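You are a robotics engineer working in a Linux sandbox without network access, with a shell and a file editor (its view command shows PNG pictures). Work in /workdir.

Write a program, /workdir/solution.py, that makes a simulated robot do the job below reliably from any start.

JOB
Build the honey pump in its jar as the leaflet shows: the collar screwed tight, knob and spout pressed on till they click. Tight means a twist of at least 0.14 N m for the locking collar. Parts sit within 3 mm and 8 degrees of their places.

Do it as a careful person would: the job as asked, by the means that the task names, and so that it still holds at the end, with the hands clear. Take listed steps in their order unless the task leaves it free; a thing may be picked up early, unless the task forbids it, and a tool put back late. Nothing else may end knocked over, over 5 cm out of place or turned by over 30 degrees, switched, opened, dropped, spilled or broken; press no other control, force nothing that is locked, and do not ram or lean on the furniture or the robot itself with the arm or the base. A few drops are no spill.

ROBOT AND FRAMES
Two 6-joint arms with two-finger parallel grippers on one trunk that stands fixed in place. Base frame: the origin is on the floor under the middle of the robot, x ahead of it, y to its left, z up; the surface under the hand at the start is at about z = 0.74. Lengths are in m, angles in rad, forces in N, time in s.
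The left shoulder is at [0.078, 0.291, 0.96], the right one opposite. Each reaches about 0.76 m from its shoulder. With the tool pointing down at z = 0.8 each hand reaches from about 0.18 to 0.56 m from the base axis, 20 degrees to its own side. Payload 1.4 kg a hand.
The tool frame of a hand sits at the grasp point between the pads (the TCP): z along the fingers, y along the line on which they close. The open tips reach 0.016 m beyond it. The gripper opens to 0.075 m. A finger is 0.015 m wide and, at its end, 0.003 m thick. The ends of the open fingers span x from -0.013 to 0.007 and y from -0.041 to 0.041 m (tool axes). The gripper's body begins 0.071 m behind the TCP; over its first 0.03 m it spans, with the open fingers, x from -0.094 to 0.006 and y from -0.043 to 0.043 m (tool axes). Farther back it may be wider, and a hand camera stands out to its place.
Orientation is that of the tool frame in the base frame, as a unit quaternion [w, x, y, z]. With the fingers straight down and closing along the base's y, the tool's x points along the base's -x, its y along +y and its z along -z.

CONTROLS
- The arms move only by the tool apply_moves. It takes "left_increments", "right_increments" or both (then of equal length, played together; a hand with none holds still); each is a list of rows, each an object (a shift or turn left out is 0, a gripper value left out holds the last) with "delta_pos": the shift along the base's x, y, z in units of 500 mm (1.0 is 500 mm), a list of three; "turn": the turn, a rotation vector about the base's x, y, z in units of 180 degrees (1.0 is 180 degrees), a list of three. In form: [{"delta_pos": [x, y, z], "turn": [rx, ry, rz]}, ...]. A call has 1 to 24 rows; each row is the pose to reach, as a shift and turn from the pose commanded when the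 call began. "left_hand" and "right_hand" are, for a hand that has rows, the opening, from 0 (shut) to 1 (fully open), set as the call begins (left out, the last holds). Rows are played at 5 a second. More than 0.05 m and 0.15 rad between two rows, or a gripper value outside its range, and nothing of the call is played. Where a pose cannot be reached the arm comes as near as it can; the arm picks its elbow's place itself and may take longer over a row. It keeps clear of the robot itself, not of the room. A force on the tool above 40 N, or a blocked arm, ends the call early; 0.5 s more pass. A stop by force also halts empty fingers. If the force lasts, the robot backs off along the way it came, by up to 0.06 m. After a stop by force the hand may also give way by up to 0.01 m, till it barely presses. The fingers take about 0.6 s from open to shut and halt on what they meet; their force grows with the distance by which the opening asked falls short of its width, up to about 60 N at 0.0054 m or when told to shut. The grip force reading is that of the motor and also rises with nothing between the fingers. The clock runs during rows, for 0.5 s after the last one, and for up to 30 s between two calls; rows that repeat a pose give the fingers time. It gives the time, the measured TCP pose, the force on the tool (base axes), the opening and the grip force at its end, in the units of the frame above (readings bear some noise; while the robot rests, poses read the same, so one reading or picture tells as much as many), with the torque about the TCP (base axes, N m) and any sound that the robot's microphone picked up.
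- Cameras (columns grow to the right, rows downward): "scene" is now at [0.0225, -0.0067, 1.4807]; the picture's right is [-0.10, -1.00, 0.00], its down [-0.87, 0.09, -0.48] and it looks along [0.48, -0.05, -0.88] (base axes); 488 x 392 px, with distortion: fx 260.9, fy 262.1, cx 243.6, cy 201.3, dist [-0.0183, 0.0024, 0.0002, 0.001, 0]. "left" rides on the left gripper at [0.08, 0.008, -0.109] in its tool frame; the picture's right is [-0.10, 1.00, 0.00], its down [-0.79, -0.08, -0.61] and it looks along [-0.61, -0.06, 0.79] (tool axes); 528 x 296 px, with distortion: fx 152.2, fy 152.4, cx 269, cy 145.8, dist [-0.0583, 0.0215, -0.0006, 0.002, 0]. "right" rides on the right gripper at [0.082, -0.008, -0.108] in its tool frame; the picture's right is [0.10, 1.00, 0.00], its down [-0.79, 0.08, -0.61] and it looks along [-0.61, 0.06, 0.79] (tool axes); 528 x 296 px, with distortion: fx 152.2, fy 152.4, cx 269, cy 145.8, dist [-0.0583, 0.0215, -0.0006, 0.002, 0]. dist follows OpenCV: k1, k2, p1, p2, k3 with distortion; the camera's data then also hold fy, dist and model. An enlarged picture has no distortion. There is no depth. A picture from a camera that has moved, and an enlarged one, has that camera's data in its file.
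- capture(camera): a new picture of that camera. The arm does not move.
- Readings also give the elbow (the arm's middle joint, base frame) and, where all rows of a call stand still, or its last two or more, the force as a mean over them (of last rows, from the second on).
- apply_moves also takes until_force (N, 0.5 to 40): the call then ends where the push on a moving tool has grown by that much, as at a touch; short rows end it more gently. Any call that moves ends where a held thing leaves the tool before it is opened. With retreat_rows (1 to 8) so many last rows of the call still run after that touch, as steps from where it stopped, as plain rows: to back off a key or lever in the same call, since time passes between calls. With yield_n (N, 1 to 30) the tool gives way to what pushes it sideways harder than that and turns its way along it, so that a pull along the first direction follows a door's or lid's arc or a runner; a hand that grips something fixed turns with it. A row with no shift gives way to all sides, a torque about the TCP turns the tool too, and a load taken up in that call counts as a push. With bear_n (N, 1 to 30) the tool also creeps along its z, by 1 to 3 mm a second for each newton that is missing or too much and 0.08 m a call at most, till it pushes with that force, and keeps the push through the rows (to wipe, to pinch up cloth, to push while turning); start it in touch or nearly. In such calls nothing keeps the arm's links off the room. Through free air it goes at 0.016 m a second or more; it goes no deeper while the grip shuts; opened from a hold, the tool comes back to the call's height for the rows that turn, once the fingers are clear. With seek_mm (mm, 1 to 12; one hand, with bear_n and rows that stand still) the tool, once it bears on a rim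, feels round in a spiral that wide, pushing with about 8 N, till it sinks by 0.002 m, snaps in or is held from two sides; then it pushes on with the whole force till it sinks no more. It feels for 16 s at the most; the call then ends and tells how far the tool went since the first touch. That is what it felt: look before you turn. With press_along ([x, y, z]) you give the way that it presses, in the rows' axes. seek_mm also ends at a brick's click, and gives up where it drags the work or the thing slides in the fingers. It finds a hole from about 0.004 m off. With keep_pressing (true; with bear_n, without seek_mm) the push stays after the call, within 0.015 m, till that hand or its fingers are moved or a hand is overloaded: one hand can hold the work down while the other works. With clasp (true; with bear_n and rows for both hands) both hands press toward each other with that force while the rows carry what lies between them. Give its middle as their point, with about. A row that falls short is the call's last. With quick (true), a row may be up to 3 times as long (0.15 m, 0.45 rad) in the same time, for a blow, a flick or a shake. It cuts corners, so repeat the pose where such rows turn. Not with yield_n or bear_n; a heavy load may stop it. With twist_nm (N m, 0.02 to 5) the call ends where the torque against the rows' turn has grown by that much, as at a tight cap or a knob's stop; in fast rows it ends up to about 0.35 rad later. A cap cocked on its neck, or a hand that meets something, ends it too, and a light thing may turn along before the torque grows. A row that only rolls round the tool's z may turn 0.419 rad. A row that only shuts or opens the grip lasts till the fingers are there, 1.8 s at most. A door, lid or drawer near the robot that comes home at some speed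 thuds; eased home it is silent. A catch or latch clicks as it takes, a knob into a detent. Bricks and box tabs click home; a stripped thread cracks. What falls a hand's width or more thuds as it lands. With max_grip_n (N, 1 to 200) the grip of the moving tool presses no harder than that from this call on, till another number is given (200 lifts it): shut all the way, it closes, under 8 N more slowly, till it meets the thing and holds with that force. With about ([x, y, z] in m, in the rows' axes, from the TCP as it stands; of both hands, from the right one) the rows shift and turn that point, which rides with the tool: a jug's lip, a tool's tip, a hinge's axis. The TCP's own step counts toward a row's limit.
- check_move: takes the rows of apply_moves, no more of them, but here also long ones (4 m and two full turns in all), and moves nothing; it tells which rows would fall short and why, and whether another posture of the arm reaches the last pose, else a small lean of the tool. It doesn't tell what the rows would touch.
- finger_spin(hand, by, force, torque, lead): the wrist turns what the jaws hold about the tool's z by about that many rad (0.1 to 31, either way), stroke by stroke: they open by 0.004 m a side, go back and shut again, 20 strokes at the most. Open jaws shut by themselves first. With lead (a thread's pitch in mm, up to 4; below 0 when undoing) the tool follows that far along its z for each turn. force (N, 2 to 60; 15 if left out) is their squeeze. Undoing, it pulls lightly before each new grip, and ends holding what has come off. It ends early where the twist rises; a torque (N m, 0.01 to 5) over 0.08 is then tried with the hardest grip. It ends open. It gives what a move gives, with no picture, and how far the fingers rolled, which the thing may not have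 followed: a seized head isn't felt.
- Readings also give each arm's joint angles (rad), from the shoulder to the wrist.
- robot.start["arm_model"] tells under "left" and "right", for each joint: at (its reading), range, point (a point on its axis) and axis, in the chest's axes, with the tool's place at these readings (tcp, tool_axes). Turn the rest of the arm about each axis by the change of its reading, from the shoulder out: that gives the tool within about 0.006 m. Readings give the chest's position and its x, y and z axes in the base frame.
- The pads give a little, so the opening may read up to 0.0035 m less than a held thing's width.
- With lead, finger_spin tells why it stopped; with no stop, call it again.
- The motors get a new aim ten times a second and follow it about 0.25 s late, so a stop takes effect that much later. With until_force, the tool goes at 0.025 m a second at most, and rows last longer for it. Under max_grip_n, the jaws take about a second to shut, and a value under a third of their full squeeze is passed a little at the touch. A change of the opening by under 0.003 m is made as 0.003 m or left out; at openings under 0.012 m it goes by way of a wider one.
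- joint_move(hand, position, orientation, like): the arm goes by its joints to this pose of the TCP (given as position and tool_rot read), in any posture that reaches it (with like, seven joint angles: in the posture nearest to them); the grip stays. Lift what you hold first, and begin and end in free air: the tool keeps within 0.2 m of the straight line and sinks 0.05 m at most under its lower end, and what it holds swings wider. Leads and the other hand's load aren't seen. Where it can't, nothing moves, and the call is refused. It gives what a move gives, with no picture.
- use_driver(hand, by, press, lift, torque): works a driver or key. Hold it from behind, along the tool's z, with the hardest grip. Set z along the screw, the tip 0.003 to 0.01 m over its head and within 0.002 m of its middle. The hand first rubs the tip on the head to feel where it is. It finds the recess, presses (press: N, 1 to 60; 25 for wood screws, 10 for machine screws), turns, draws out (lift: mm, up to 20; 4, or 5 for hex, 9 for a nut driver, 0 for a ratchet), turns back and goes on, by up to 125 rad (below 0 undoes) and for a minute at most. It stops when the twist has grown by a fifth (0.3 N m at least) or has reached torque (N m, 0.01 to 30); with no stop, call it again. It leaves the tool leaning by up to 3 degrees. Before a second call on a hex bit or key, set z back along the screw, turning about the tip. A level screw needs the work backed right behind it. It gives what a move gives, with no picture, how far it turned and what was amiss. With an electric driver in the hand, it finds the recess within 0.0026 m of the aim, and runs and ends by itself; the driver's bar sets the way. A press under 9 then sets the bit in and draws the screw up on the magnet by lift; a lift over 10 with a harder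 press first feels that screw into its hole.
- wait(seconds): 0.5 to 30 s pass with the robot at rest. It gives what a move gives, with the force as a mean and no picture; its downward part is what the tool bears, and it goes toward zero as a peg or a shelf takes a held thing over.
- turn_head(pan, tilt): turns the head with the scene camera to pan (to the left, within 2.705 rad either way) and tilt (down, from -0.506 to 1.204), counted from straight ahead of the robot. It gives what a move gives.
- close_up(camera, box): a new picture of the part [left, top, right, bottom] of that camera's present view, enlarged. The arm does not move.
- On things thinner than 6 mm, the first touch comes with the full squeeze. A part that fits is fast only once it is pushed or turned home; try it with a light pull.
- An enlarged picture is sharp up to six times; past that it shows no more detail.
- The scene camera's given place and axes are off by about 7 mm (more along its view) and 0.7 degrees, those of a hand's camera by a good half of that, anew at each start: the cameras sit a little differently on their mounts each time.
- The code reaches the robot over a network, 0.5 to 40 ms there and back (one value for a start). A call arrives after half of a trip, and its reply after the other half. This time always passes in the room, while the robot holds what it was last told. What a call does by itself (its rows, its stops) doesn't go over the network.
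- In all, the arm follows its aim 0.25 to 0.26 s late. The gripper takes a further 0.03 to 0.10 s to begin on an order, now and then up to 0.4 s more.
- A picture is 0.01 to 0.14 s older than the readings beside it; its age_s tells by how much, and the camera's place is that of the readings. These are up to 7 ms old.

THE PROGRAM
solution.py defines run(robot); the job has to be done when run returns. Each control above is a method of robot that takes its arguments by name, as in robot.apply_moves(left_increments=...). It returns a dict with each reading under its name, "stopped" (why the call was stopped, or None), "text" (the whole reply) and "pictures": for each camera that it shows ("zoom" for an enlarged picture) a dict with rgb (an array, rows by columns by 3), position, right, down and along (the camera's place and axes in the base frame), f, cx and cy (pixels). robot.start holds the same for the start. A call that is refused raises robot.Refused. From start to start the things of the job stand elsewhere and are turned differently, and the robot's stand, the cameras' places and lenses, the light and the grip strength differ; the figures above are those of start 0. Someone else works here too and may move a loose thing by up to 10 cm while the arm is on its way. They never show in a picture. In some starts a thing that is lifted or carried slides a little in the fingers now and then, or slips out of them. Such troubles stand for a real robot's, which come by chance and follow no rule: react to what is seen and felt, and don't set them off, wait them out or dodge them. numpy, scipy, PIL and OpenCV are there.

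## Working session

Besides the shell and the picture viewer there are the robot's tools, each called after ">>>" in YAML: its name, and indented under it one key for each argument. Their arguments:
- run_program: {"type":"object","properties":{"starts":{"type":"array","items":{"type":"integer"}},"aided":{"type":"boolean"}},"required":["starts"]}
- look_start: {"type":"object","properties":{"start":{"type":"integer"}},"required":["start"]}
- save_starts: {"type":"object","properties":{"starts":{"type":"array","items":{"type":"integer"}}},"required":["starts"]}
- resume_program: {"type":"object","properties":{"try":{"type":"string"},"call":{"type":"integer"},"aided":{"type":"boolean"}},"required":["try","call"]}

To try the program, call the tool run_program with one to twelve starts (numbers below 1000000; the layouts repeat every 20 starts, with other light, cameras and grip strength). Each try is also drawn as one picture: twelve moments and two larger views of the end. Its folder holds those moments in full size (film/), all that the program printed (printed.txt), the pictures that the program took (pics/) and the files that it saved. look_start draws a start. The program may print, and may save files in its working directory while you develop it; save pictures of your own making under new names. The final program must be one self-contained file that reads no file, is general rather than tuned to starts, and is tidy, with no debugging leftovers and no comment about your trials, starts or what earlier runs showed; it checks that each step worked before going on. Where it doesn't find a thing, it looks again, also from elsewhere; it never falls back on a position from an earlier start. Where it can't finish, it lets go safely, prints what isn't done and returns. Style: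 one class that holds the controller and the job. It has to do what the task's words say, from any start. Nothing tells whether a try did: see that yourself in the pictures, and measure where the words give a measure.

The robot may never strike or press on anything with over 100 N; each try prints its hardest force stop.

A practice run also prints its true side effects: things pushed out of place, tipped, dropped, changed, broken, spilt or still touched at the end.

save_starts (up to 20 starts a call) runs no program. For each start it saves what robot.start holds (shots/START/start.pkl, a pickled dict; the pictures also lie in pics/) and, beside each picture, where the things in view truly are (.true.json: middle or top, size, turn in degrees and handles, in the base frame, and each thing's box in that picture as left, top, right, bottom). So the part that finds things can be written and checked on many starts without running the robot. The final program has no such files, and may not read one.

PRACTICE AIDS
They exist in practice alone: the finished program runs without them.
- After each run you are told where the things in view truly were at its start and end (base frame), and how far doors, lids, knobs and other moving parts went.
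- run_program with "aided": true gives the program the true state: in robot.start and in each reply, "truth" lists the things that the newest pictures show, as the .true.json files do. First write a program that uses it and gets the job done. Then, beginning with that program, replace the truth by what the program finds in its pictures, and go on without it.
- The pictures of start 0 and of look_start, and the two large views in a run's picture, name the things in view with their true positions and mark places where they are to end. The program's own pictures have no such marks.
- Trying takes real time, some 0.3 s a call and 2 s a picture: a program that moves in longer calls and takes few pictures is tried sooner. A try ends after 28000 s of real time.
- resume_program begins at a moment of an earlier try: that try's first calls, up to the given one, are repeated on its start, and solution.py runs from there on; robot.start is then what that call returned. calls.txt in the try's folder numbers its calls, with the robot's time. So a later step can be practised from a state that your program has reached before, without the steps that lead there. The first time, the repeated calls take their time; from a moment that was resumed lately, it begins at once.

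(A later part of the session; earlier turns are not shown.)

```bash
cd /workdir; cat src/d_wfind.py src/e_arm.py
```

```text
# ---------------------------------------------------------------- finding loose parts

SEARCH_AREA = grid(steps(-230, 230, 5), steps(-340, 330, 5), [0]) * MM
SEARCH_AREA = SEARCH_AREA[clearance(pose(SEARCH_AREA), beads([Z], 8), [thing("", KEEP_OUT), thing("", JAR)]) > 0]


def ground(points):
    """The height of the board or the table under points."""
    x, y = points[..., 0] / MM, points[..., 1] / MM
    return -BOARD_THICK * MM * ((np.abs(x - np.mean(BOARD_X)) > np.ptp(BOARD_X) / 2 - 2) | (np.abs(y) > BOARD_Y[1] - 2))


def on_pump(frame):
    """Whether a part in this pose is in the jar or over it."""
    return (np.abs(frame[..., :2, 3]) < (44 * MM, 70 * MM)).all(-1)


def headroom(form, frames):
    """How far a shape in these poses is above the board, and how far above the table beside it."""
    points = np.vstack([form.edges[form.edges[:, 6] == 0, :3], form.corners])
    points = carry(frames.astype(np.float32), points[thinned(len(points), 173)]).astype(np.float32)
    floor = ground(points)
    return np.array([np.where(side, points[..., 2] - floor, 1).min(-1) for side in (floor == 0, floor < 0)])


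def leveller(part, frames):
    """The turns that bring a part from these poses to the nearest way in which it lies on a flat top."""
    up = frames[..., 2, :3]
    if part.round:
        nearest = part.ups[np.abs(np.arccos(up[..., 2:].clip(-1, 1)) - np.arccos(part.ups[:, 2])).argmin(-1)]
        nearest = nearest * Z + unit(up * (1, 1, 0)) * nearest[..., :1]
    else:
        nearest = part.ups[(up @ part.ups.T).argmax(-1)]
    return pose(part.shape.middle, swing(up, nearest)) @ pose(-part.shape.middle)


def steadiness(part, frames):
    """1 for poses in which a part lies flat or leans across the board's edge, 0 for those in which it can't rest."""
    room = np.abs(headroom(part.shape, frames))
    lean = length(rotvec(leveller(part, frames)[..., :3, :3]))
    return 1 / (1 + np.minimum(room.max(0) / (3 * MM), lean / (5 * DEG) + room.min(0) / (3 * MM)) ** 2)


def lay_flat(part, frames):
    frames = frames @ inverse(leveller(part, frames))
    frames[..., 2, 3] -= headroom(part.shape, frames).min(0)
    return frames


def sketches(form, count=40):
    """A shape's visible outline, thinned out, from each of many sides."""
    if not hasattr(form, "sides"):
        height, turn = np.linspace(-0.995, 0.995, 200), 2.39996 * np.arange(200)
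        form.sides = np.c_[np.sqrt(1 - height ** 2)[:, None] * np.c_[np.cos(turn), np.sin(turn)], height]
        form.sketches = []
        for eye in form.middle + 0.45 * form.sides:
            points, tangents = contour(form, eye)
            seen = np.flatnonzero(~hidden(eye, points, [thing("", form)]))
            form.sketches.append(np.c_[points, tangents][seen[np.linspace(0, len(seen) - 1, count).astype(int)]])
        form.sketches = np.array(form.sketches, np.float32)
    return form.sides, form.sketches


def tints(view):
    """Where the picture is red, where yellow and where neither of these nor green."""
    red, green, blue = np.moveaxis(cv2.GaussianBlur(view.rgb, (0, 0), 1).astype(np.float32) + 8, 2, 0)
    masks = {"red": (red > 1.9 * green) & (red > 1.9 * blue), "yellow": (green > 1.6 * blue) & (red > 0.9 * green)}
    masks["plain"] = ~(masks["red"] | masks["yellow"] | (green > 1.15 * np.maximum(red, blue)))
    masks["red"] |= (cv2.dilate(np.uint8(masks["red"]), np.ones((25, 25))) > 0) & (red + green + blue < 150)
    return masks


def clues(view):
    """What a view shows beyond the things that are known: its other edges, and which pixels those things cover."""
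    back = inverse(placed(view.chain))
    covered, explained = np.zeros((2, *view.size[::-1]), np.uint8)
    scale = view.focal[0] * MM / length(back[:3, 3])
    for item in view.things:
        _, pixels, normals = outline(view, item, view.things)
        for pixel, along in zip(pixels, normals[:, ::-1] * (3.5, -3.5) * scale):
            cv2.line(explained, *np.int32([pixel - along, pixel + along]).tolist(), 1, 3)
        for piece in item.shape.solids if item.name not in ("board", "table", "room") else ():
            corners = carry(back @ placed(item.chain), piece.corners)
            hull = cv2.convexHull(np.int32(project(view, corners[corners[:, 2] > 0.03]).clip(-3000, 3000)))
            if hull is not None and (piece.reach > 12 * MM or item.name != "stands"):
                for mask in [covered] if item.name == "jar" else [covered, explained]:
                    cv2.fillConvexPoly(mask, hull, 1)
    return Record(view=view, back=back, scale=scale, distances=edge_distances(view, explained > 0), tints=tints(view),
                  covered=cv2.erode(covered, np.ones((3, 3))) > 0)


def evidence(clue, tint, tolerance):
    """Eight maps of how much an outline pixel speaks for a part of this tint."""
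    blur = max(tolerance * clue.scale, 1.0)
    close = 1 / (1 + (clue.distances / np.float32(blur)) ** 2)
    tinted = cv2.dilate(np.uint8(clue.tints[tint]), np.ones((2 * int(blur) + 3,) * 2)) > 0
    worth = np.where(tinted, close - 0.5 * close.mean(0) + (-0.2 if tint == "plain" else 0.1), -0.25)
    return worth * ~clue.covered


def weigh(form, frames, clue, maps):
    """How much a view speaks for each of these poses of a shape."""
    frames = (clue.back @ frames).astype(np.float32)
    middles = carry(frames, form.middle)
    off = np.abs(project(clue.view, middles) - clue.view.size / 2) - clue.view.size / 2
    seen = np.flatnonzero(off.max(1) < form.reach / MM * clue.scale / 2)
    sides, library = sketches(form)
    sketch = library[(-(middles[seen, None] @ frames[seen, :3, :3])[:, 0] @ sides.T).argmax(1)]
    turned = frames[seen, :3, :3].swapaxes(1, 2)
    local, tangents = sketch[..., :3] @ turned + frames[seen, None, :3, 3], sketch[..., 3:] @ turned
    along = tangents[..., :2] - local[..., :2] * (tangents[..., 2:] / local[..., 2:])
    scores = np.zeros(len(frames))
    scores[seen] = look_up(maps, project(clue.view, local), along[..., ::-1] * np.float32((1, -1))).mean(1)
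    return scores


def busy_places(found, tint, area):
    """The places on the board and around it at which nearly all views show something of this tint."""
    places = area + np.outer(ground(area) + 10 * MM, Z)
    votes = np.zeros((2, len(places)))
    for clue in found:
        size = 2 * int(12 * clue.scale) + 1
        marks = (clue.distances.min(0) < 1) & (cv2.dilate(np.uint8(clue.tints[tint]), np.ones((3, 3))) > 0)
        busy = cv2.blur(np.float32(marks), (size, size)) * size > 0.8
        states = np.broadcast_to(np.where(clue.covered, 0, 2 - busy), (8,) + busy.shape)
        state = look_up(states, project(clue.view, carry(clue.back, places)), places)
        votes += state == 1, state == 2
    return places[votes[0] > 3 * votes[1]]


def likely_poses(part, found, chance, area=SEARCH_AREA):
    """A few poses of a part that the views speak for, bred from random ones on the ground."""
    places, form, count = busy_places(found, part.tint, area), part.shape, part.tries
    if not len(places):
        return []
    places = chance.choice(places, count) + chance.normal(0, 3 * MM, (count, 3))
    at_edge = np.ptp(ground(places[:, None] + hoop(form.reach, 0, count=8)), axis=1) > 0
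    leans = chance.normal(0, 0.35, (count, 3)) * np.outer(chance.random(count) < 0.05 + 0.5 * at_edge, (1, 1, 0))
    frames = (pose(places, rot(leans)) @ spin(Z, chance.uniform(0, 2 * np.pi, count))
              @ pose(rotation=swing(chance.choice(part.ups, count), Z))
              @ chance.choice(part.symmetries, count) @ pose(-form.middle))
    frames[:, 2, 3] -= headroom(form, frames).min(0)
    for tolerance in 3 + form.reach / 0.025, 4, 3.2, 2.5, 2, 1.5, 1.2:
        scores = sum(weigh(form, frames, clue, evidence(clue, part.tint, tolerance)) for clue in found)
        order = np.argsort(-scores)[:2000]
        frames = frames[order]
        frames = frames[np.argsort(-scores[order] * (tolerance + steadiness(part, frames)))]
        kinds = np.c_[carry(frames, form.middle)[:, :2] / 0.01, frames[:, :3, 2] / 0.4, frames[:, :3, 1] / 0.4]
        kinds = kinds[:, :5 if part.round else 8].round()
        best = frames[np.sort(np.unique(kinds, axis=0, return_index=True)[1])[:int(12 * tolerance ** 2)]]
        spread = 0.5 * tolerance * MM * np.array([1, 1, 1] + [2 / form.reach] * 2 + [(2 + 9 * part.round) / form.reach])
        changes = chance.normal(0, spread * chance.uniform(0.3, 1.5, (4000, 1)))
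        frames = twisted(np.resize(best, (4000, 4, 4)) @ pose(form.middle), changes) @ pose(-form.middle)
        frames[:2000] = lay_flat(part, frames[:2000])
        frames[2000:3600, 2, 3] -= headroom(form, frames[2000:3600]).min(0)
        frames[-len(best):] = best
    return best[:4]


def fit_part(part, link, views, slacks=(1.5 * MM, 0.8 * MM, 0)):
    """Fits a loose part to the views; one that lies nearly flat is taken to lie flat."""
    def hold():
        if "ball" in part.name:
            link.pose = pose(link.pose[:3, 3])
        flat = lay_flat(part, link.pose)
        if length(twist(flat, link.pose) / np.repeat([4 * MM, 0.2 * MM / part.shape.reach + 6 * DEG], 3)) < 1:
            link.pose = flat
    return fit(views, [link], slacks, [part.name], hold)


def showing(views, part, *chain):
    """The same views, with a part taken to be at the end of this chain, or with none, left out."""
    added = [thing(part.name, part.shape, *chain)] if chain else []
    return [Record(**{**vars(view), "things": [item for item in view.things if item.name != part.name] + added})
            for view in views]


def knob_likeness(view, frame):
    """How well red fills the knob's outline and ends there; seen from below, it has to show its dark hole."""
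    camera, corners = placed(view.chain), carry(frame, SHAPES["knob"].corners)
    middle = carry(frame, SHAPES["knob"].middle)
    rim = corners[cv2.convexHull(np.float32(project(view, carry(inverse(camera), corners))), returnPoints=False)[:, 0]]
    rim = rim[~hidden(camera[:3, 3], rim, view.things, start=50 * MM)]
    if not len(rim):
        return 0.0
    red, green, _ = np.moveaxis(colours(view, middle + np.multiply.outer((0.88, 1.12), rim - middle)), 2, 0)
    inside, outside = red > 1.5 * green
    hole, face = colours(view, carry(frame, np.array([hoop(2.5, 0), hoop(12, 0)]) * MM))[..., 0].mean(1)
    holeless = unit(camera[:3, 3] - middle) @ frame[:3, 2] < -0.3 and hole > 0.75 * face
    return (inside & ~outside).mean() * (0.2 if holeless else 1)


def support(part, frame, clue):
    """How much a view speaks for a pose of a part."""
    score = weigh(part.shape, frame[None], clue, evidence(clue, part.tint, 1.2))[0]
    return score * knob_likeness(clue.view, frame) ** 2 if part.name == "knob" and score > 0 else score


def best_fit(part, frames, found):
    """The best fitting node for a part from these poses on, and how much views from several places speak for it."""
    best = 0.0, None
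    if part.name == "knob" and len(frames):
        frames = [*frames, lay_flat(part, pose(carry(frames[0], part.shape.middle)))]
    for frame in frames:
        link = node(frame, 3 * MM, 5 * DEG)
        fit_part(part, link, showing([clue.view for clue in found], part, link))
        places = {}
        for clue in found:
            places.setdefault(id(clue.view.chain[0]), []).append(support(part, link.pose, clue))
        scores = np.sort([max(each, key=abs) for each in places.values()])
        score = (scores.sum() - 0.5 * scores[-1]) * (0.6 + 0.4 * steadiness(part, link.pose))
        if not on_pump(pose(carry(link.pose, part.shape.corners))).any():
            best = max(best, (score, link), key=lambda item: item[0])
    return best


# ---------------------------------------------------------------- the arms

SIDES = {"left": 1, "right": -1}
JOINT_AXES = np.array([Z, Y, Y, Y, Z, X])
JOINT_SEATS = pose(MM * np.array([(0, 0, 0), (20, 0, 0), (0, 0, 264), (245, 0, 60), (74, 0, 0), (0, 0, 0)]))
JOINT_SEATS[2] = JOINT_SEATS[2] @ spin(Y, -np.pi / 2)
TOOL_SEAT = pose((0.1663, 0, -0.044), rot(Y * np.pi / 2))
JOINT_LOW = np.array([-2.0, -1.5, 0.45, -1.51, -1.51, -2.04])
JOINT_HIGH = np.array([2.0, 2.0, 2.9, 1.51, 1.51, 2.04])
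LINK_MASSES = (1, (0, 0, 0.13), 1.4), (2, (0.13, 0, 0.05), 1.0), (3, (0.06, 0, 0.02), 0.45), (5, (0.057, 0, 0), 1.0)
STIFFNESS = np.array([80, 80, 80, 12, 12, 12])
FRICTION_LAG = np.array([4, 15, 11, 10, 8, 6]) * 1e-3
SAG = np.array([0, -2, -3, 1, 0, 0]) * 1e-3
BACKLASH = 0.002
WRIST_TORQUE, MOST_YIELD = 2.2, 0.215
FULL_OPENING = 0.075
TRUNK = shape(solid(grid((-60, 162), (-412, 412), (835, 895))), solid(drum([(30, 890), (30, 1500)], (-35, 0))))

# What the readings don't tell of an arm, in rows of six: the place of its foot, the seat of its tool,
# and for each joint its zero, its give under load, its backlash and what is left over.
FLAW_MEAN = np.array([[0] * 6] * 3 + [[0, 0, 0, 0.007, 0.007, 0], [BACKLASH] * 6, [0] * 6]).ravel()
FLAW_SPREAD = np.array([[0.02, 0.02, 0.008, 0.015, 0.015, 0.03], [0.001] * 3 + [0.007] * 3, [0.028] * 6,
                        [1e-4, 0.001, 0.001, 0.004, 0.006, 0.001], [0.0007] * 6,
                        [0.001, 0.001, 0.001, 0.002, 0.002, 0.002]]).ravel()


def links(angles):
    """The frames of the six joints and of the tool, from the arm's foot."""
    frames = [np.eye(4)]
    for k in range(6):
        frames.append(frames[-1] @ JOINT_SEATS[k] @ spin(JOINT_AXES[k], angles[..., k]))
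    return np.stack(frames[1:] + [frames[-1] @ TOOL_SEAT], -3)


def tool_at(angles):
    return links(angles)[..., 6, :, :]


def joint_angles(tools):
    """The joint angles that bring the tool to these poses; out of reach, the elbow is left straight."""
    wrist = carry(tools, (-0.044, 0, -0.1663))
    heading = np.arctan2(wrist[..., 1], wrist[..., 0])
    axes = rot(np.multiply.outer(-heading, Z)) @ tools[..., :3, :3]
    pitch = (np.arctan2(-axes[..., 2, 2], axes[..., 0, 2]) + np.pi / 2) % (2 * np.pi) - np.pi / 2
    yaw = np.arcsin(np.clip(axes[..., 1, 2], -1, 1))
    roll = np.arctan2(np.sin(pitch) * axes[..., 0, 1] + np.cos(pitch) * axes[..., 2, 1],
                      (axes[..., 1, 1] + 1e-12) / np.maximum(np.cos(yaw), 1e-6))
    out = length(wrist[..., :2]) - 0.02 - 0.074 * np.cos(pitch)
    up = wrist[..., 2] + 0.074 * np.sin(pitch)
    upper, fore = 0.264, np.hypot(0.245, 0.06)
    bend = np.arccos(np.clip((out ** 2 + up ** 2 - upper ** 2 - fore ** 2) / (2 * upper * fore), -1, 1))
    shoulder = np.arctan2(out, up) - np.arctan2(fore * np.sin(bend), upper + fore * np.cos(bend))
    elbow = bend + np.arctan2(0.06, 0.245)
    return np.stack([heading, shoulder, elbow, pitch - shoulder - elbow + np.pi / 2, yaw, roll], -1)


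def leeway(angles):
    """How far the nearest joint is from the end of its range."""
    return np.minimum(angles - JOINT_LOW, JOINT_HIGH - angles).min(-1)


def levers(frames, point):
    """How a point moves with each joint."""
    axes = np.einsum("kij,kj->ki", frames[:6, :3, :3], JOINT_AXES)
    return np.cross(axes, point - frames[:6, :3, 3])


def burden(arm):
    """The downward force on the tool: the weight of what it holds, less the push that it exerts."""
    return (arm.part.weight if arm.part else 0.0) - arm.push


def yielding(arm, angles):
    """How far the aim has to lie beyond these angles for the soft joints to hold them.

    A push that is too much for the wrist is leaned a little toward the way in which the hand points.
    """
    frames = links(angles)
    slopes = levers(frames, frames[6, :3, 3])
    load = slopes[:, 2] * burden(arm)
    lean = np.linalg.lstsq(slopes[3:5, :2], load[3:5].clip(-WRIST_TORQUE, WRIST_TORQUE) - load[3:5], rcond=0.1)[0]
    return SAG + (load + slopes[:, :2] @ lean * min(1, 7 / (length(lean) + 1e-9))) / STIFFNESS


def joint_errors(arm, angles, flaws):
    frames = links(angles)
    load = -burden(arm) * levers(frames, frames[6, :3, 3])[:, 2]
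    for k, at, mass in LINK_MASSES:
        load -= 9.81 * mass * levers(frames, carry(frames[k], at))[:, 2] * (np.arange(6) <= k)
    flank = np.clip(arm.flank + load / 0.04, -1, 1)
    return np.einsum("...kj,kj->...j", flaws[..., 2:, :], [np.ones(6), load, flank, np.ones(6)])


def true_links(arm, angles, flaws=None):
    """Where the links truly are, in the kit's frame, when the motors read these angles."""
    flaws = arm.flaws if flaws is None else flaws
    flaws = flaws.reshape(flaws.shape[:-1] + (6, 6))
    errors = joint_errors(arm, angles if angles.ndim == 1 else angles[len(angles) // 2], flaws)
    frames = twisted(arm.foot, flaws[..., :1, :]) @ links(angles + errors)
    frames[..., 6, :, :] = twisted(frames[..., 6, :, :], flaws[..., 1, :])
    return frames


def motor_angles(arm, tools):
    """The readings at which the tool truly has these poses; exact for one, near enough for a stack."""
    flaws = arm.flaws.reshape(6, 6)
    true = joint_angles(inverse(twisted(arm.foot, flaws[0])) @ tools @ inverse(twisted(np.eye(4), flaws[1])))
    angles = true - joint_errors(arm, arm.angles, flaws)
    for _ in range(2 * (tools.ndim == 2)):
        angles = true - joint_errors(arm, angles, flaws)
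    return angles


def tool_doubt(arm):
    """The tool's pose as reckoned, its slopes against the arm's flaws, and its covariance."""
    tools = true_links(arm, arm.angles, arm.flaws + 1e-5 * np.eye(37, 36, -1))[:, 6]
    slopes = twist(tools[0], tools[1:]).T / 1e-5
    return tools[0], slopes, slopes @ arm.doubt @ slopes.T


def learn_flaws(arm, seen, information):
    """A Kalman update of the arm's flaws from a fit that placed the tool."""
    reckoned, slopes, doubt = tool_doubt(arm)
    gain = arm.doubt @ slopes.T @ np.linalg.inv(doubt)
    arm.flaws = arm.flaws + gain @ twist(reckoned, seen)
    arm.doubt = arm.doubt - gain @ (doubt - np.linalg.inv(np.linalg.inv(doubt) + information)) @ gain.T


def note_travel(arm, angles):
    """Takes in a new reading: backlash changes sides, and what was only locally true fades."""
    travel, arm.angles = angles - arm.angles, angles
    arm.flank = np.clip(arm.flank - travel / BACKLASH, -1, 1)
    kept = np.r_[np.ones(30), np.exp(-np.abs(travel) / 0.2 - 0.02)]
    arm.flaws = arm.flaws * kept
    arm.doubt = arm.doubt * np.outer(kept, kept) + np.diag((1 - kept ** 2) * FLAW_SPREAD ** 2)


def row_aims(start, end, pace):
    """Joint aims from one to another, no farther apart than a row may be."""
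    tools = tool_at(np.linspace(start, end, 9))
    hops = twist(tools[:-1], tools[1:])
    count = 8 * max(length(hops[:, :3]).max() / 0.04, length(hops[:, 3:]).max() / 0.13, np.abs(end - start).max() / 1.2)
    return list(np.linspace(start, end, 2 + int(count / pace))[1:])


def tool_pose(position, heading, tilt, roll=0.0):
    """A tool that leans from straight down toward a heading."""
    return pose(position) @ spin(Z, heading) @ spin(Y, np.pi - np.asarray(tilt)) @ spin(Z, roll)


# A finger, level by level from its tip: z, x of the near and of the far edge, and thickness.
FINGER = np.array([(16, 5.4, -3, 3), (8, 6.2, -12.3, 3.9), (-14, 8.3, -26.7, 6.4), (-26, 9.4, -34.5, 10),
                   (-40, 10.8, -43.6, 14.4), (-56, 12.3, -56, 19), (-71, 12.3, -80, 20)])


def finger_shape(side):
    levels = [[(x, side * y, z) for y in (0, thick) for x in (near, far)] for z, near, far, thick in FINGER]
    inner_near, inner_far, outer_near, _ = np.swapaxes(levels, 0, 1)
    lines = inner_near[:6], inner_far[:5], outer_near[:6], [outer_near[0], inner_near[0], inner_far[0]]
    return shape(*[edge(line, 0, 1.5) for line in lines], *[solid(a + b) for a, b in zip(levels, levels[1:])])


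def finger_beads(side):
    rows = []
    for z, count in (14.2, 2), (9, 3), (2, 4), (-6, 4), (-14, 4), (-24, 4), (-36, 4), (-50, 4), (-62, 5):
        near, far, thick = (np.interp(-z, -FINGER[:, 0], column) for column in FINGER.T[1:])
        across = np.linspace(near - thick / 2, far + thick / 2, count)
        spare = max(-z / 12, 0)
        rows.append(beads(grid(across, [side * (thick / 2 + spare)], [z]), thick / 2 + spare))
    return np.vstack(rows)


FINGER_SHAPES = {side: finger_shape(side) for side in (-1, 1)}
FINGER_BEADS = {side: finger_beads(side) for side in (-1, 1)}
PALM = shape(solid(grid((-92, 12), (-46, 46), (-84, -58))), solid(grid((-100, -70), (-16, 16), (-116, -84))),
             solid(drum([(31, -84), (31, -175)], (-44, 0))), solid(grid((-20, 80), (-12, 12), (-128, -112))),
             solid(grid((73, 103), (-19, 19), (-131, -101))))
PALM_BEADS = np.vstack([beads(grid((-1, -22, -43, -64, -84), (-36, -12, 12, 36), [-71]), 13),
                        beads(grid([-44], [0], (-108, -140, -170)), 33), beads([(-86, 0, -100)], 20),
                        beads(grid((0, 22, 44, 66), [0], [-120]), 8), beads(grid([88], (-7, 7), [-116]), 14.5)])
LIMBS = {1: ([(0, 0, 70), (0, 0, 264)], 42), 2: ([(0, 0, 0), (50, 0, 58), (245, 0, 60)], 38),
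         3: ([(74, 0, -30), (74, 0, 100)], 42)}
LIMB_SHAPES = {k: shape(*pipe(path, radius).solids) for k, (path, radius) in LIMBS.items()}
LIMB_BEADS = {k: edge(path, radius, 45)[:, (0, 1, 2, 6)] for k, (path, radius) in LIMBS.items()}
```

```bash
cd /workdir; cat src/f_grips.py src/g_control.py
```

```text
# ---------------------------------------------------------------- the parts and the ways to hold them

SPARE = 14 * MM
RELEASE = 8 * MM
APPROACH = 45 * MM
HOVER = 24 * MM
LIFT = 45 * MM
CELL = 4 * MM
DETOUR = 4.0
ATTEMPTS = 8
TIGHT = 0.26
SKEWS = np.vstack([0 * Z, *[hoop(angle * DEG, 0, count=8)[1:, (0, 2, 1)] for angle in (14, 25)]])
SQUAT = "lid", "collar", "ring", "knob"
GAZES = unit([(0, 0, -1), (0.3, -1, -1), (0.3, 1, -1), (1, 0, -1)])


def finger_room(tools, openings, things):
    return np.min([clearance(tools @ pose(np.multiply.outer(side * openings / 2, Y)), FINGER_BEADS[side], things)
                   for side in (-1, 1)], 0)


def hand_room(tools, openings, things):
    """The least gap between a hand and things; the palm has to keep farther off than the fingers."""
    palm = clearance(tools, PALM_BEADS, things, 36 * MM)
    return np.minimum(finger_room(tools, openings, things), np.clip(palm / 3, palm - 6 * MM, palm))


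def limb_room(frames, things):
    return np.min([clearance(frames[:, k], balls, things) for k, balls in LIMB_BEADS.items()], 0)


def footprint(things, reach):
    """A map of what things cover, seen from above, that reaches so many cells from the origin."""
    covered = np.zeros((2 * reach + 1,) * 2, np.uint8)
    for item in things:
        for piece in item.shape.solids:
            cells = np.round(carry(placed(item.chain), piece.corners)[:, 1::-1] / CELL + reach).astype(np.int32)
            cv2.fillConvexPoly(covered, cv2.convexHull(cells), 1)
    return covered


def grips(points, axes, width, depths=(4, 8, 12), cost=0.0, aside=-2):
    """Tool poses in a part's frame that close along the axes on the points (mm), with widths and costs."""
    seats = pose(np.array(points)[:, None] * MM, swing(Y, np.array(axes, float))).reshape(-1, 1, 1, 4, 4)
    tools = seats @ spin(Y, steps(0, 352, 7.5) * DEG)[:, None] @ pose(-grid([aside], [0], depths) * MM)
    costs = np.resize(cost + (np.array(depths) / 15) ** 2, tools.size // 16)
    return tools.reshape(-1, 4, 4), np.full(len(costs), width * MM), costs


def fitting(item, tools, openings, ways):
    """Which grips the open fingers can slide into along these ways without touching the part itself."""
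    return np.min([hand_room(pose(-back * MM * ways) @ tools, openings, [item]) for back in (0, 8, 16, 28)], 0) > 2 * MM


def kit_part(name, ups, tries, *ways, tint="plain", force=60, weight=0.0, turns=True, flips=False):
    """A part of the pump. Ups are its directions that may point up as it lies; it may be alike when turned or flipped."""
    form = SHAPES[name.split()[-1]]
    symmetries = spin(Z, steps(0, 345, 15) * DEG if turns else [0.0])
    if flips:
        symmetries = np.vstack([symmetries, pose(2 * form.middle, rot(np.pi * X)) @ symmetries])
    tools, widths, costs = map(np.concatenate, zip(*ways))
    item = thing(name, form)
    free = (hand_room(tools, widths + 3 * MM, [item]) > 1 * MM) & fitting(item, tools, widths + SPARE, tools[:, :3, 2])
    points = np.vstack([form.corners, form.edges[form.edges[:, 6] == 0, :3]])
    rests = np.unique([up for up in unit(ups) if up[2] > -0.9], axis=0)
    return Record(name=name, shape=form, ups=unit(ups), rests=rests, tries=tries, tint=tint, force=force, weight=weight, round=turns,
                  symmetries=symmetries, grips=Record(tools=tools[free], widths=widths[free], costs=costs[free]),
                  beads=beads(points[thinned(len(points), 97)] / MM, 0), chain=(), views=[], tried=[],
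                  offered=False, done=False,
                  guesses=[pose(np.r_[tee, 14] * MM) for tee in TEES if "ball" in name])


def kit_parts():
    """The parts in the leaflet's order."""
    around, upright = hoop(1, 0, count=24)[1:], hoop(1, 0, count=12)[1:, ::-1]
    return [
        kit_part("body", [Z, X, -X], 40000, grips([(*BARREL, 100)], around, 31.6, (2, 8)),
                 grips([(*OUTLET, 90)], around, 24.5, (2, 8), 0.4), grips([(*BARREL, 55)], [Y, -Y], 31.6, (2, 8)),
                 weight=3.8, turns=False),
        *[kit_part(name, [Z], 3000, grips([(0, 0, 0)], [Y], 16, (9, 11.5), aside=0.5), force=10)
          for name in ("first ball", "second ball")],
        kit_part("spring", [Z, -Z, X], 20000, grips(grid([0], [0], (7, 14, 27.5)), [Y], 22), force=15, flips=True),
        kit_part("plunger", [Z, Z, X - 0.09 * Z], 10000, grips(grid([0], [0], (58, 72)), [Y], 9.7),
                 grips(grid([0], [0], (30, 44)), [Y], 9.7, (8, 12), 0.3), grips([(0, 0, 6.5)], [Y], 22.5, (8, 12), 0.3)),
        kit_part("lid", [Z], 15000, grips(grid([38.2], (-12, 0, 12), [19]), [X, -X], 9.5),
                 grips(grid([38.2], [0], (17, 23)), [Y, -Y], 48.8, (4, 8, 11, 13), 0.3), weight=1.0, turns=False),
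        kit_part("collar", [Z, Z, -Z, X], 20000, grips(grid([0], [0], (14, 19)), [Y], 42.3)),
        kit_part("ring", [Z, -Z, X], 3000, grips(grid([0], [0], (5.5, 7.5)), [Y], 23.6, (8, 11, 13.5)),
                 tint="yellow", force=25, flips=True),
        kit_part("knob", [Z, -Z, X], 4000, grips(grid([0], [0], (6, 9)), [Y], 38, (8, 11, 13)),
                 grips([(0, 0, 13)], [Y], 38, (8, 11, 13), 0.5), tint="red"),
        kit_part("spout", [(x, side, z) for x, z in ((0, -0.27), (0.15, 0.27)) for side in (-1, 1)], 60000,
                 grips([(0, 0, 8)], around, 25, (6, 11)),
                 grips([(-1, 0, 25)], [Y, -Y], 10.6, (6, 11)),
                 grips(grid((-28, -50), [0], [35.7]), upright, 10.6, (8, 12), 1.0), turns=False)]


# ---------------------------------------------------------------- the controller and the job

class HoneyPump:
    """Drives the robot through the leaflet. A step that can't be done raises RuntimeError."""

    def __init__(self, robot):
        self.robot = robot
        self.troubles = RuntimeError, ValueError, robot.Refused
        self.reply = robot.start
        self.arms = [self.make_arm(name, side) for name, side in SIDES.items()]
        self.scene = Record(name="scene", lens=robot.start["pictures"]["scene"], chain=None)
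        self.fixtures = []
        self.parts = kit_parts()
        self.kit = Record(**{part.name.replace(" ", "_"): part for part in self.parts})
        self.chance = np.random.default_rng(0)
        self.clicked = False
        self.set_seats()

    def make_arm(self, name, side):
        lens, shoulder = self.reply["pictures"][name], pose((0.06, 0.3 * side, 0.96))
        told = self.told_tool(name)
        arm = Record(name=name, side=side, lens=lens, shoulder=shoulder, foot=shoulder, flaws=FLAW_MEAN,
                     doubt=np.diag(FLAW_SPREAD ** 2), flank=np.zeros(6), way=np.ones(6), part=None,
                     angles=joint_angles(inverse(shoulder) @ told), width=FULL_OPENING, placed=False, push=0.0,
                     mount=node(inverse(told) @ told_camera(lens), 4 * MM, 0.1 * DEG))
        arm.aim = arm.wanted = arm.angles
        arm.rest = joint_angles(tool_pose((0.19, 0.2 * side, 0.07), 0.8 * side, 0.15))
        self.renew(arm)
        return arm

    # ---- readings

    def told_tool(self, name):
        turn = Rotation.from_quat(np.roll(self.reply[name + "_tool_rot"], -1))
        return pose(self.reply[name + "_position"], turn.as_matrix())

    def take(self, reply):
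        self.reply = reply
        self.clicked |= re.search("heard:.*(snap|click)", reply["text"]) is not None
        for arm in self.arms:
            angles = joint_angles(inverse(arm.shoulder) @ self.told_tool(arm.name))
            moved = length(tool_at(angles)[:3, 3] - tool_at(arm.angles)[:3, 3]) > 0.15 * MM
            width, arm.width = arm.width, reply[arm.name + "_width"]
            if moved or abs(width - arm.width) > 0.15 * MM or np.abs(angles - arm.angles).max() > 0.004:
                note_travel(arm, angles)
                self.renew(arm)

    def renew(self, arm):
        """Gives the arm new nodes for where it is now; earlier views keep the ones that they saw."""
        tool, _, doubt = tool_doubt(arm)
        arm.tool = node(tool)
        arm.tool.weight = np.linalg.inv(doubt)
        arm.chain = arm.tool, arm.mount
        frames = true_links(arm, arm.angles)
        pieces = [(arm.name + " finger", FINGER_SHAPES[side], arm.tool, node(pose(side * arm.width / 2 * Y)))
                  for side in (-1, 1)]
        pieces += [("palm", PALM, arm.tool), *[("limb", form, node(frames[k])) for k, form in LIMB_SHAPES.items()]]
        arm.things = [thing(*piece, margin=25 * MM) for piece in pieces]

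    def other(self, arm):
        return self.arms[arm is self.arms[0]]

    def standing(self, *left_out):
        """The fixtures, and the parts that are known to lie or sit somewhere."""
        return self.fixtures + [thing(part.name, part.shape, *part.chain) for part in self.parts
                                if len(part.chain) == 1 and not any(part is item for item in left_out)]

    def carried(self, arm):
        return arm.things + [thing(part.name, part.shape, arm.tool, part.chain[1]) for part in [arm.part] if part]

    def things(self):
        return self.standing() + self.carried(self.arms[0]) + self.carried(self.arms[1])

    # ---- moving

    def send(self, arm, aims, **options):
        """Plays joint aims as rows; tells whether all of them were played."""
        for first in range(0, len(aims), 24):
            start, tools = tool_at(arm.aim), tool_at(np.array(aims[first:first + 24]))
            rows = [{"delta_pos": ((tool - start)[:3, 3] / 0.5).tolist(),
                     "turn": (rotvec(tool[:3, :3] @ start[:3, :3].T) / np.pi).tolist()} for tool in tools]
            self.take(self.robot.apply_moves(**{arm.name + "_increments": rows}, **options))
            arm.aim = aims[first:first + 24][-1]
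            halted = self.reply["stopped"] or "out of reach" in self.reply["text"] or "seek_mm" in options
            if halted:
                arm.push = 0.0
                self.jump(arm, arm.angles)
            if arm.part and arm.width < arm.part.width - 3 * MM:
                part, arm.part = arm.part, None
                part.chain = ()
                raise RuntimeError(f"the {part.name} slipped out of the fingers")
            if halted:
                return False
        return True

    def jump(self, arm, angles):
        """A move by absolute pose, after which the robot's aim is known again."""
        arm.aim = arm.wanted = angles
        aim = np.clip(angles + yielding(arm, angles), JOINT_LOW, JOINT_HIGH)
        tool, side = arm.shoulder @ tool_at(aim), arm.side
        turn = np.roll(Rotation.from_matrix(tool[:3, :3]).as_quat(), 1)
        like = [-side * aim[0], aim[1], 0.0, aim[2], aim[3], np.pi / 2 + side * aim[4], -side * aim[5]]
        with contextlib.suppress(self.robot.Refused):
            self.take(self.robot.joint_move(hand=arm.name, position=tool[:3, 3].tolist(), orientation=turn.tolist(),
                                            like=list(map(float, like))))
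            arm.aim = aim

    def drive(self, arm, route, pace=1.0, **options):
        """Follows joint angles, aiming ahead by what friction and load hold back; tells whether it got through."""
        if leeway(np.array(route)).min() < -0.12:
            raise RuntimeError(f"the {arm.name} arm can't reach that far")
        aims = [arm.aim]
        for there in route:
            way = np.where(np.abs(there - arm.wanted) > 1e-3, np.sign(there - arm.wanted), arm.way)
            lead = way * FRICTION_LAG + yielding(arm, there)
            if (way != arm.way).any():
                aims += row_aims(aims[-1], arm.wanted + lead, 1.0)
            aims += row_aims(aims[-1], there + lead, pace)
            arm.wanted, arm.way = there, way
        return self.send(arm, aims[1:], **options)

    def line(self, arm, tool):
        """Joint angles along the straight line from where the tool was sent last to a pose."""
        start = true_links(arm, arm.wanted)[6]
        count = 1 + int(length(twist(start, tool) * (1, 1, 1, 0.1, 0.1, 0.1)) / (10 * MM))
        return [motor_angles(arm, between(start, tool, k / count)) for k in range(1, count + 1)]

    def glide(self, arm, tool, pace=0.25):
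        return self.drive(arm, self.line(arm, tool), pace)

    def trim(self, arm, share):
        """The robot's aim drifts off the one that is reckoned here; a share of what the arm missed is put down to that."""
        arm.aim = arm.aim + share * np.clip(arm.angles - arm.wanted, -0.06, 0.06)

    def line_up(self, arm, tool, direction, within, point=(0, 0, 0)):
        """Brings a point of the tool to its place by short runs in a direction, since joints stick on small steps."""
        for run in range(8):
            miss = carry(arm.tool.pose, point) - carry(tool, point)
            if length(np.cross(miss, direction)) < within and length(miss) < 2 * MM + within:
                return
            if run > 2 and miss @ direction < -6 * MM:
                raise RuntimeError(f"the {arm.name} hand has met something")
            self.trim(arm, 0.7 if length(miss) > 2 * MM else 0.35)
            goal, start = (motor_angles(arm, pose(-back * direction) @ tool) for back in (0, 8 * MM))
            way = np.where(goal > start, 1, -1)
            self.drive(arm, [start - 0.6 * way * FRICTION_LAG, *np.linspace(start, goal, 4)[1:]], 0.6)

    def gaps(self, arm, postures, things):
        """The room that the arm and its load have in each of these postures."""
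        frames = true_links(arm, postures)
        gaps = [limb_room(frames, things), hand_room(frames[:, 6], arm.width, things)]
        if arm.part:
            gaps.append(clearance(frames[:, 6] @ arm.part.chain[1].pose, arm.part.beads, things))
        return np.min(gaps, 0)

    def find_route(self, arm, goal, strays, margin):
        """The shortest way through free air over some postures of raised arm and some stray ones, or None."""
        things = self.standing() + self.carried(self.other(arm))
        ends = np.array([arm.angles, goal])
        room, tools = self.gaps(arm, ends, things) - 1.5 * MM, tool_at(ends)

        def clear(postures):
            from_ends = length(tool_at(postures)[:, None, :3, 3] - tools[:, :3, 3])
            return self.gaps(arm, postures, things) > np.minimum((room + margin * from_ends / 0.15).min(1), margin)
        upward = np.vstack([Z, *hoop(0.5, 1, count=6)[1:6 * bool(strays) + 1]])
        raised = pose(np.multiply.outer((0.03, 0.08, 0.14), upward)[:, :, None]) @ tools
        raised = joint_angles(raised).reshape(-1, 6)
        lifts = [end + (0, -up, out, (up - out) * keep, 0, 0) for end in (*ends, ends.mean(0))
                 for up, out in ((0.12, 0), (0.3, 0), (0.3, -0.25), (0.5, 0.3), (0.7, 0.2)) for keep in (0, 1)]
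        stops = np.vstack([arm.rest, raised, lifts])
        stops = np.vstack([stops, self.chance.choice(stops, strays) + self.chance.normal(0, 0.15, (strays, 6))])
        stops = stops.clip(JOINT_LOW, JOINT_HIGH)
        stops = np.vstack([ends, stops[clear(stops)]])
        costs = length((stops[:, None] - stops) * (1, 1, 0.7, 0.4, 0.3, 0.2)) + 0.1
        checked = {}
        while len(checked) < 150 + 3 * strays:
            total, before = dijkstra(costs, indices=0, return_predecessors=True)
            if not np.isfinite(total[1]):
                break
            order = [1]
            while order[0]:
                order.insert(0, before[order[0]])
            for a, b in zip(order, order[1:]):
                if (a, b) not in checked:
                    checked[a, b] = clear(np.linspace(stops[a], stops[b], 3 + int(costs[a, b] / 0.025))).all()
                if not checked[a, b]:
                    costs[a, b] = np.inf
                    break
            else:
                return stops[order[1:]]
        return None

    def follow(self, arm, goal, efforts=3):
        """Takes the arm to joint angles through free air; tells whether it got there."""
        for strays, margin, pace in ((0, 22 * MM, 1), (150, 22 * MM, 1), (150, 8 * MM, 0.4))[:efforts]:
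            route = self.find_route(arm, goal, strays, margin)
            if route is not None:
                arrived = self.drive(arm, route, pace * (0.7 if arm.part else 1))
                self.trim(arm, 0.5 * arrived)
                return arrived
        return False

    def park(self, arm):
        if np.abs(arm.angles - arm.rest).max() > 0.1:
            self.follow(arm, arm.rest)

    def travel(self, arm, tool):
        """Takes the tool to a pose, with the other arm out of its way."""
        self.park(self.other(arm))
        if not self.follow(arm, motor_angles(arm, tool)):
            raise RuntimeError(f"the {arm.name} arm did not get through")

    def set_fingers(self, arm, opening, force=200):
        opening = float(np.clip(opening / FULL_OPENING, 0, 1))
        self.drive(arm, [arm.wanted], max_grip_n=force, **{arm.name + "_hand": opening})
```

```bash
cd /workdir; cat src/h_look.py src/i_survey.py
```

```text
    # ---- looking

    def snap(self, camera, around=None, radius=0.0):
        """A picture of a camera: the whole of it, or the enlarged surroundings of a point."""
        if around is None:
            picture = self.robot.capture(camera=camera.name)["pictures"][camera.name]
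        else:
            box = zoom_box(camera.lens, carry(inverse(placed(camera.chain)), around), radius)
            picture = self.robot.close_up(camera=camera.name, box=box)["pictures"]["zoom"]
        view = make_view(picture)
        view.camera, view.chain, view.things = camera, camera.chain or view.chain, self.things()
        return view

    def find_kit(self):
        """Finds the board and the jar with the scene camera, and sets everything in their frame."""
        for arm in self.arms:
            if self.fixtures:
                self.park(arm)
            else:
                self.jump(arm, arm.rest)
        for gaze in None, (0.0, 0.95), (0.6, 0.95), (-0.6, 0.95):
            if gaze and "head pan, tilt" in self.reply:
                self.take(self.robot.turn_head(pan=gaze[0], tilt=gaze[1]))
            self.scene.chain = None
            view = self.snap(self.scene)
            for guess in board_guesses(view):
                self.set_kit(guess)
                camera = node(inverse(guess) @ view.told, 30 * MM, 2 * DEG)
                view.chain, view.things, self.scene.chain = (camera,), self.things(), (camera,)
                motions = pose(grid(*[steps(-24, 24, 4) * MM] * 2, [0])) @ spin(Z, steps(-3, 3, 1) * DEG)[:, None]
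                lock_on([view], camera, inverse(camera.pose) @ motions.reshape(-1, 4, 4) @ camera.pose, 10 * MM)
                views = self.scene_views()
                fit(views, [camera], np.array([5, 3, 2, 1, 0, 0]) * MM, LANDMARKS)
                if kit_agreement(views) > 0.4:
                    yaw = rot(rotvec(view.told[:3, :3] @ camera.pose[:3, :3].T) * Z)
                    self.set_kit(pose(view.told[:3, 3] - yaw @ camera.pose[:3, 3], yaw))
                    self.scene.chain = node(camera.pose, 0.5 * MM, 0.05 * DEG),
                    return
        raise RuntimeError("the board with the jar was not found")

    def follow_kit(self):
        """The board is not fixed to the table; if it has shifted, the arms and the camera are set anew in its frame."""
        views, shift = self.scene_views(), node(np.eye(4), np.array([8, 8, 0.01]) * MM, np.array([0.01, 0.01, 2]) * DEG)
        for view in views:
            view.chain = shift, *view.chain
        fit(views, [shift], np.array([8, 5, 3, 2, 1, 0]) * MM, LANDMARKS)
        if kit_agreement(views) < 0.35:
            self.find_kit()
        elif length(twist(np.eye(4), shift.pose) * np.repeat([1, 0.2], 3)) > 1.2 * MM:
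            self.scene.chain = node(placed(views[0].chain), 0.5 * MM, 0.05 * DEG),
            self.set_kit(self.arms[0].shoulder @ inverse(shift.pose @ self.arms[0].foot))

    def set_kit(self, kit):
        self.fixtures = [thing(name, form, node(np.eye(4))) for name, form in
                         (("board", BOARD), ("stands", STANDS), ("jar", JAR), ("table", TABLE), ("room", KEEP_OUT))]
        self.fixtures.append(thing("trunk", TRUNK, node(inverse(kit)), margin=12 * MM))
        for arm in self.arms:
            arm.foot = inverse(kit) @ arm.shoulder
            arm.doubt[:6, :6] += np.diag([3 * MM, 3 * MM, 0, 0, 0, 0.4 * DEG]) ** 2
            self.renew(arm)

    def scene_views(self):
        return [self.snap(self.scene, (x, y, 0.02), 0.16) for x, y in grid((-0.11, 0.08), (-0.16, 0.16))]

    def place_hand(self, arm, view):
        """Places a hand by a whole picture of its camera; the first time, also the camera on the hand."""
        if not arm.placed:
            shifts = pose(grid(*[steps(-10, 10, 1) * MM] * 3))
            tool, fingers = arm.tool.pose, [arm.name + " finger"]
            views = [view, self.snap(arm, carry(tool, -0.012 * Z), 0.035)]
            scores = sum(try_motions(each, tool @ shifts @ inverse(tool), 2.0, fingers) for each in views)
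            arm.mount.pose = inverse(shifts[scores.argmax()]) @ arm.mount.prior
            fit(views, [arm.mount], np.array([2, 1, 0.5, 0]) * MM, fingers)
            turns = pose(rotation=rot(grid(*[steps(-12, 12, 1) * DEG] * 2, steps(-7.5, 7.5, 2.5) * DEG)))
            motions = pose(np.outer((-0.015, 0, 0.015), Z))[:, None] @ turns
            eye = pose(arm.mount.pose[:3, 3])
            arm.placed = lock_on([view], arm.tool, eye @ motions.reshape(-1, 4, 4) @ inverse(eye), 10 * MM) > 0.35
            if not arm.placed:
                raise RuntimeError(f"the {arm.name} camera did not make out the kit")
        doubt = np.sqrt(np.diag(np.linalg.inv(arm.tool.weight)))
        slack = np.clip(2 * length(doubt[:3]) + 0.4 * length(doubt[3:]), 2 * MM, 10 * MM)
        return fit([view], [arm.tool], slack * np.array([1, 0.6, 0.3, 0]), LANDMARKS)

    def look(self, arm, around, radius):
        """A whole and an enlarged picture of a hand's camera, with the hand placed by them."""
        views = [self.snap(arm)]
        self.place_hand(arm, views[0])
        views.append(self.snap(arm, around, radius))
        self.learn(arm, fit(views, [arm.tool], (1.5 * MM, 0.7 * MM, 0), LANDMARKS))
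        return views

    def learn(self, arm, information):
        floor = np.diag(np.repeat([0.25 * MM, 0.06 * DEG], 3) ** 2)
        learn_flaws(arm, arm.tool.pose, np.linalg.inv(np.linalg.inv(information + np.eye(6)) + floor))
        arm.tool.prior, arm.tool.weight = arm.tool.pose, np.linalg.inv(tool_doubt(arm)[2])

    def go_to_watch(self, arm, target, distances, worth, screens=(), squints=(0,)):
        """Aims a hand's camera at a target from the free place whose line of sight is worth most."""
        heading, slope, distance, roll, squint = grid(steps(-165, 180, 15) * DEG, steps(0, 70, 10) * DEG, distances,
                                                      steps(-90, 90, 30) * DEG, squints).T
        sights = tool_pose(target, heading, slope, roll) @ pose(-np.outer(distance, Z))
        tools = sights @ spin(X, squint) @ spin(Y, 15 * DEG) @ pose(-arm.mount.pose[:3, 3])
        postures = motor_angles(arm, tools)
        scores = worth(sights) - 1.5 * distance - 0.03 * length(postures - arm.angles) - 0.2 * np.abs(squint)
        usable = np.flatnonzero((leeway(postures) > 0.05) & (tools[:, 2, 3] > 0.12) & np.isfinite(scores))
        screens = [*screens, *self.other(arm).things]
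        things = self.standing() + self.carried(self.other(arm)) + screens
        for batch in np.array_split(usable[np.argsort(-scores[usable])], 1 + len(usable) // 40):
            batch = batch[~hidden(np.asarray(target), sights[batch, :3, 3], screens, start=10 * MM)]
            for k in batch[self.gaps(arm, postures[batch], things) > 26 * MM] if len(batch) else ():
                if self.follow(arm, postures[k], 1):
                    return True
        return False

    # ---- finding the parts

    def look_over(self, gaze):
        """Views of the whole board from the scene camera, and from both hands along a line of sight."""
        for arm in self.arms:
            self.park(arm)
        views = self.scene_views()
        for arm in self.arms:
            for x in -0.13, 0.08:
                around = np.array([x, 0.11 * arm.side, 0.02])
                if self.go_to_watch(arm, around, (0.34, 0.39, 0.45),
                                    lambda sights: sights[:, :3, 2] @ gaze + 0.5 * np.abs(sights[:, 1, 1] * gaze[2])):
                    views += self.look(arm, around, 0.135)[1:]
            self.park(arm)
        return views

    def survey(self, gaze, views):
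        """Adds views of the board to these, and places every loose part that they show."""
        views = views + self.look_over(gaze)
        loose = [part for part in self.parts if not part.done and len(part.chain) < 2]
        for part in loose:
            part.guesses = [placed(part.chain)] if part.chain else part.guesses
            part.chain, views = (), showing(views, part)
        order = "knob ring lid body collar spout plunger spring ball".split()
        for afresh in False, True:
            for part in sorted(loose, key=lambda part: order.index(part.name.split()[-1])):
                if not part.chain and (afresh or part.guesses):
                    found = [clues(view) for view in views]
                    frames = [*part.guesses, *(likely_poses(part, found, self.chance) if afresh else ())]
                    part.score, link = best_fit(part, frames, found)
                    if part.score > (0.1 if afresh else 0.18):
                        part.chain, views = (link,), showing(views, part, link)
        for part in loose:
            part.views = views
        return views

    def confirm(self, arm, part, afresh=False):
        """Refines a loose part's place by a hand's camera; one that isn't there is forgotten."""
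        if on_pump(placed(part.chain)):
            return self.watch(part, placed(part.chain), [arm])
        middle = carry(placed(part.chain), part.shape.middle)
        views = showing(part.views + self.look(arm, middle, part.shape.reach + 30 * MM)[1:], part)
        found, link = [clues(view) for view in views], node(placed(part.chain), 3 * MM, 5 * DEG)
        if afresh:
            near = SEARCH_AREA[length((SEARCH_AREA - middle)[:, :2]) < 20 * MM]
            link = best_fit(part, [link.pose, *likely_poses(part, found, self.chance, near)], found)[1] or link
        fit_part(part, link, showing(views, part, link), (3 * MM, 2 * MM, 1 * MM, 0.5 * MM, 0))
        part.score = support(part, link.pose, found[-1])
        part.chain, part.views = (link,), views
        if part.score < 0.08 and agreement(showing(views[-1:], part, link), part.name)[0] < 0.29:
            part.chain, part.views, part.guesses = (), views[-1:], []
        return bool(part.chain)

    def watch(self, part, frame, hands):
        """Places a part that is on the pump, near a pose; one that the cameras don't show there is forgotten."""
        link = node(frame, *part.seat.play)
        around, radius = carry(frame, part.shape.middle), part.shape.reach + 25 * MM
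        views = [self.look(hand, around, radius)[1] for hand in hands] + [self.snap(self.scene, around, radius)]
        views = showing(views, part, link)
        shifts = grid(steps(-4, 4, 1), steps(-4, 4, 1), steps(-8, 16, 1)) * MM
        scores = sum(try_motions(view, pose(shifts), 1.5, [part.name]) for view in views) - length(shifts * (30, 30, 8))
        link.pose, link.prior = pose(shifts[scores.argmax()] * [(1, 1, 1), Z]) @ frame
        fit(views, [link], np.array([1.5, 1, 0.6, 0]) * MM, [part.name])
        part.score = agreement(views, part.name)[0]
        part.chain = (link,) if part.score > 0.3 else ()
        self.shown = views
        return bool(part.chain)

    def view_closely(self, point, distances, worth, **options):
        """Sends the nearer hand, or else the other one, to look at a point; gives those that got there."""
        for arm in sorted(self.arms, key=lambda arm: length(arm.foot[:3, 3] - point)):
            self.park(self.other(arm))
            if not arm.part and self.go_to_watch(arm, point, distances, worth, **options):
                return [arm]
        return []

    def inspect(self, part):
        """Has a close look at a loose part, from a side from which it has not been seen yet."""
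        middle = carry(placed(part.chain), part.shape.middle)
        seen = unit([X, *[middle - placed(view.chain)[:3, 3] for view in part.views]])

        def worth(sights):
            return np.minimum(angle_between(sights[:, None, :3, 2], seen).min(1), 0.6)
        hands = self.view_closely(middle, (0.26, 0.32, 0.4), worth, screens=self.standing(part))
        return not hands or self.confirm(hands[0], part, afresh=True)

    def locate(self, part):
        views = []
        for gaze in GAZES:
            if part.chain and self.inspect(part):
                return
            views = self.survey(gaze, views + part.views[-1:] * (len(part.views) == 1))
        if not part.chain or not self.inspect(part):
            raise RuntimeError(f"the {part.name} was not found")

    def find_parts(self):
        views = []
        for gaze in GAZES:
            if not all(part.chain for part in self.parts):
                views = self.survey(gaze, views)
```

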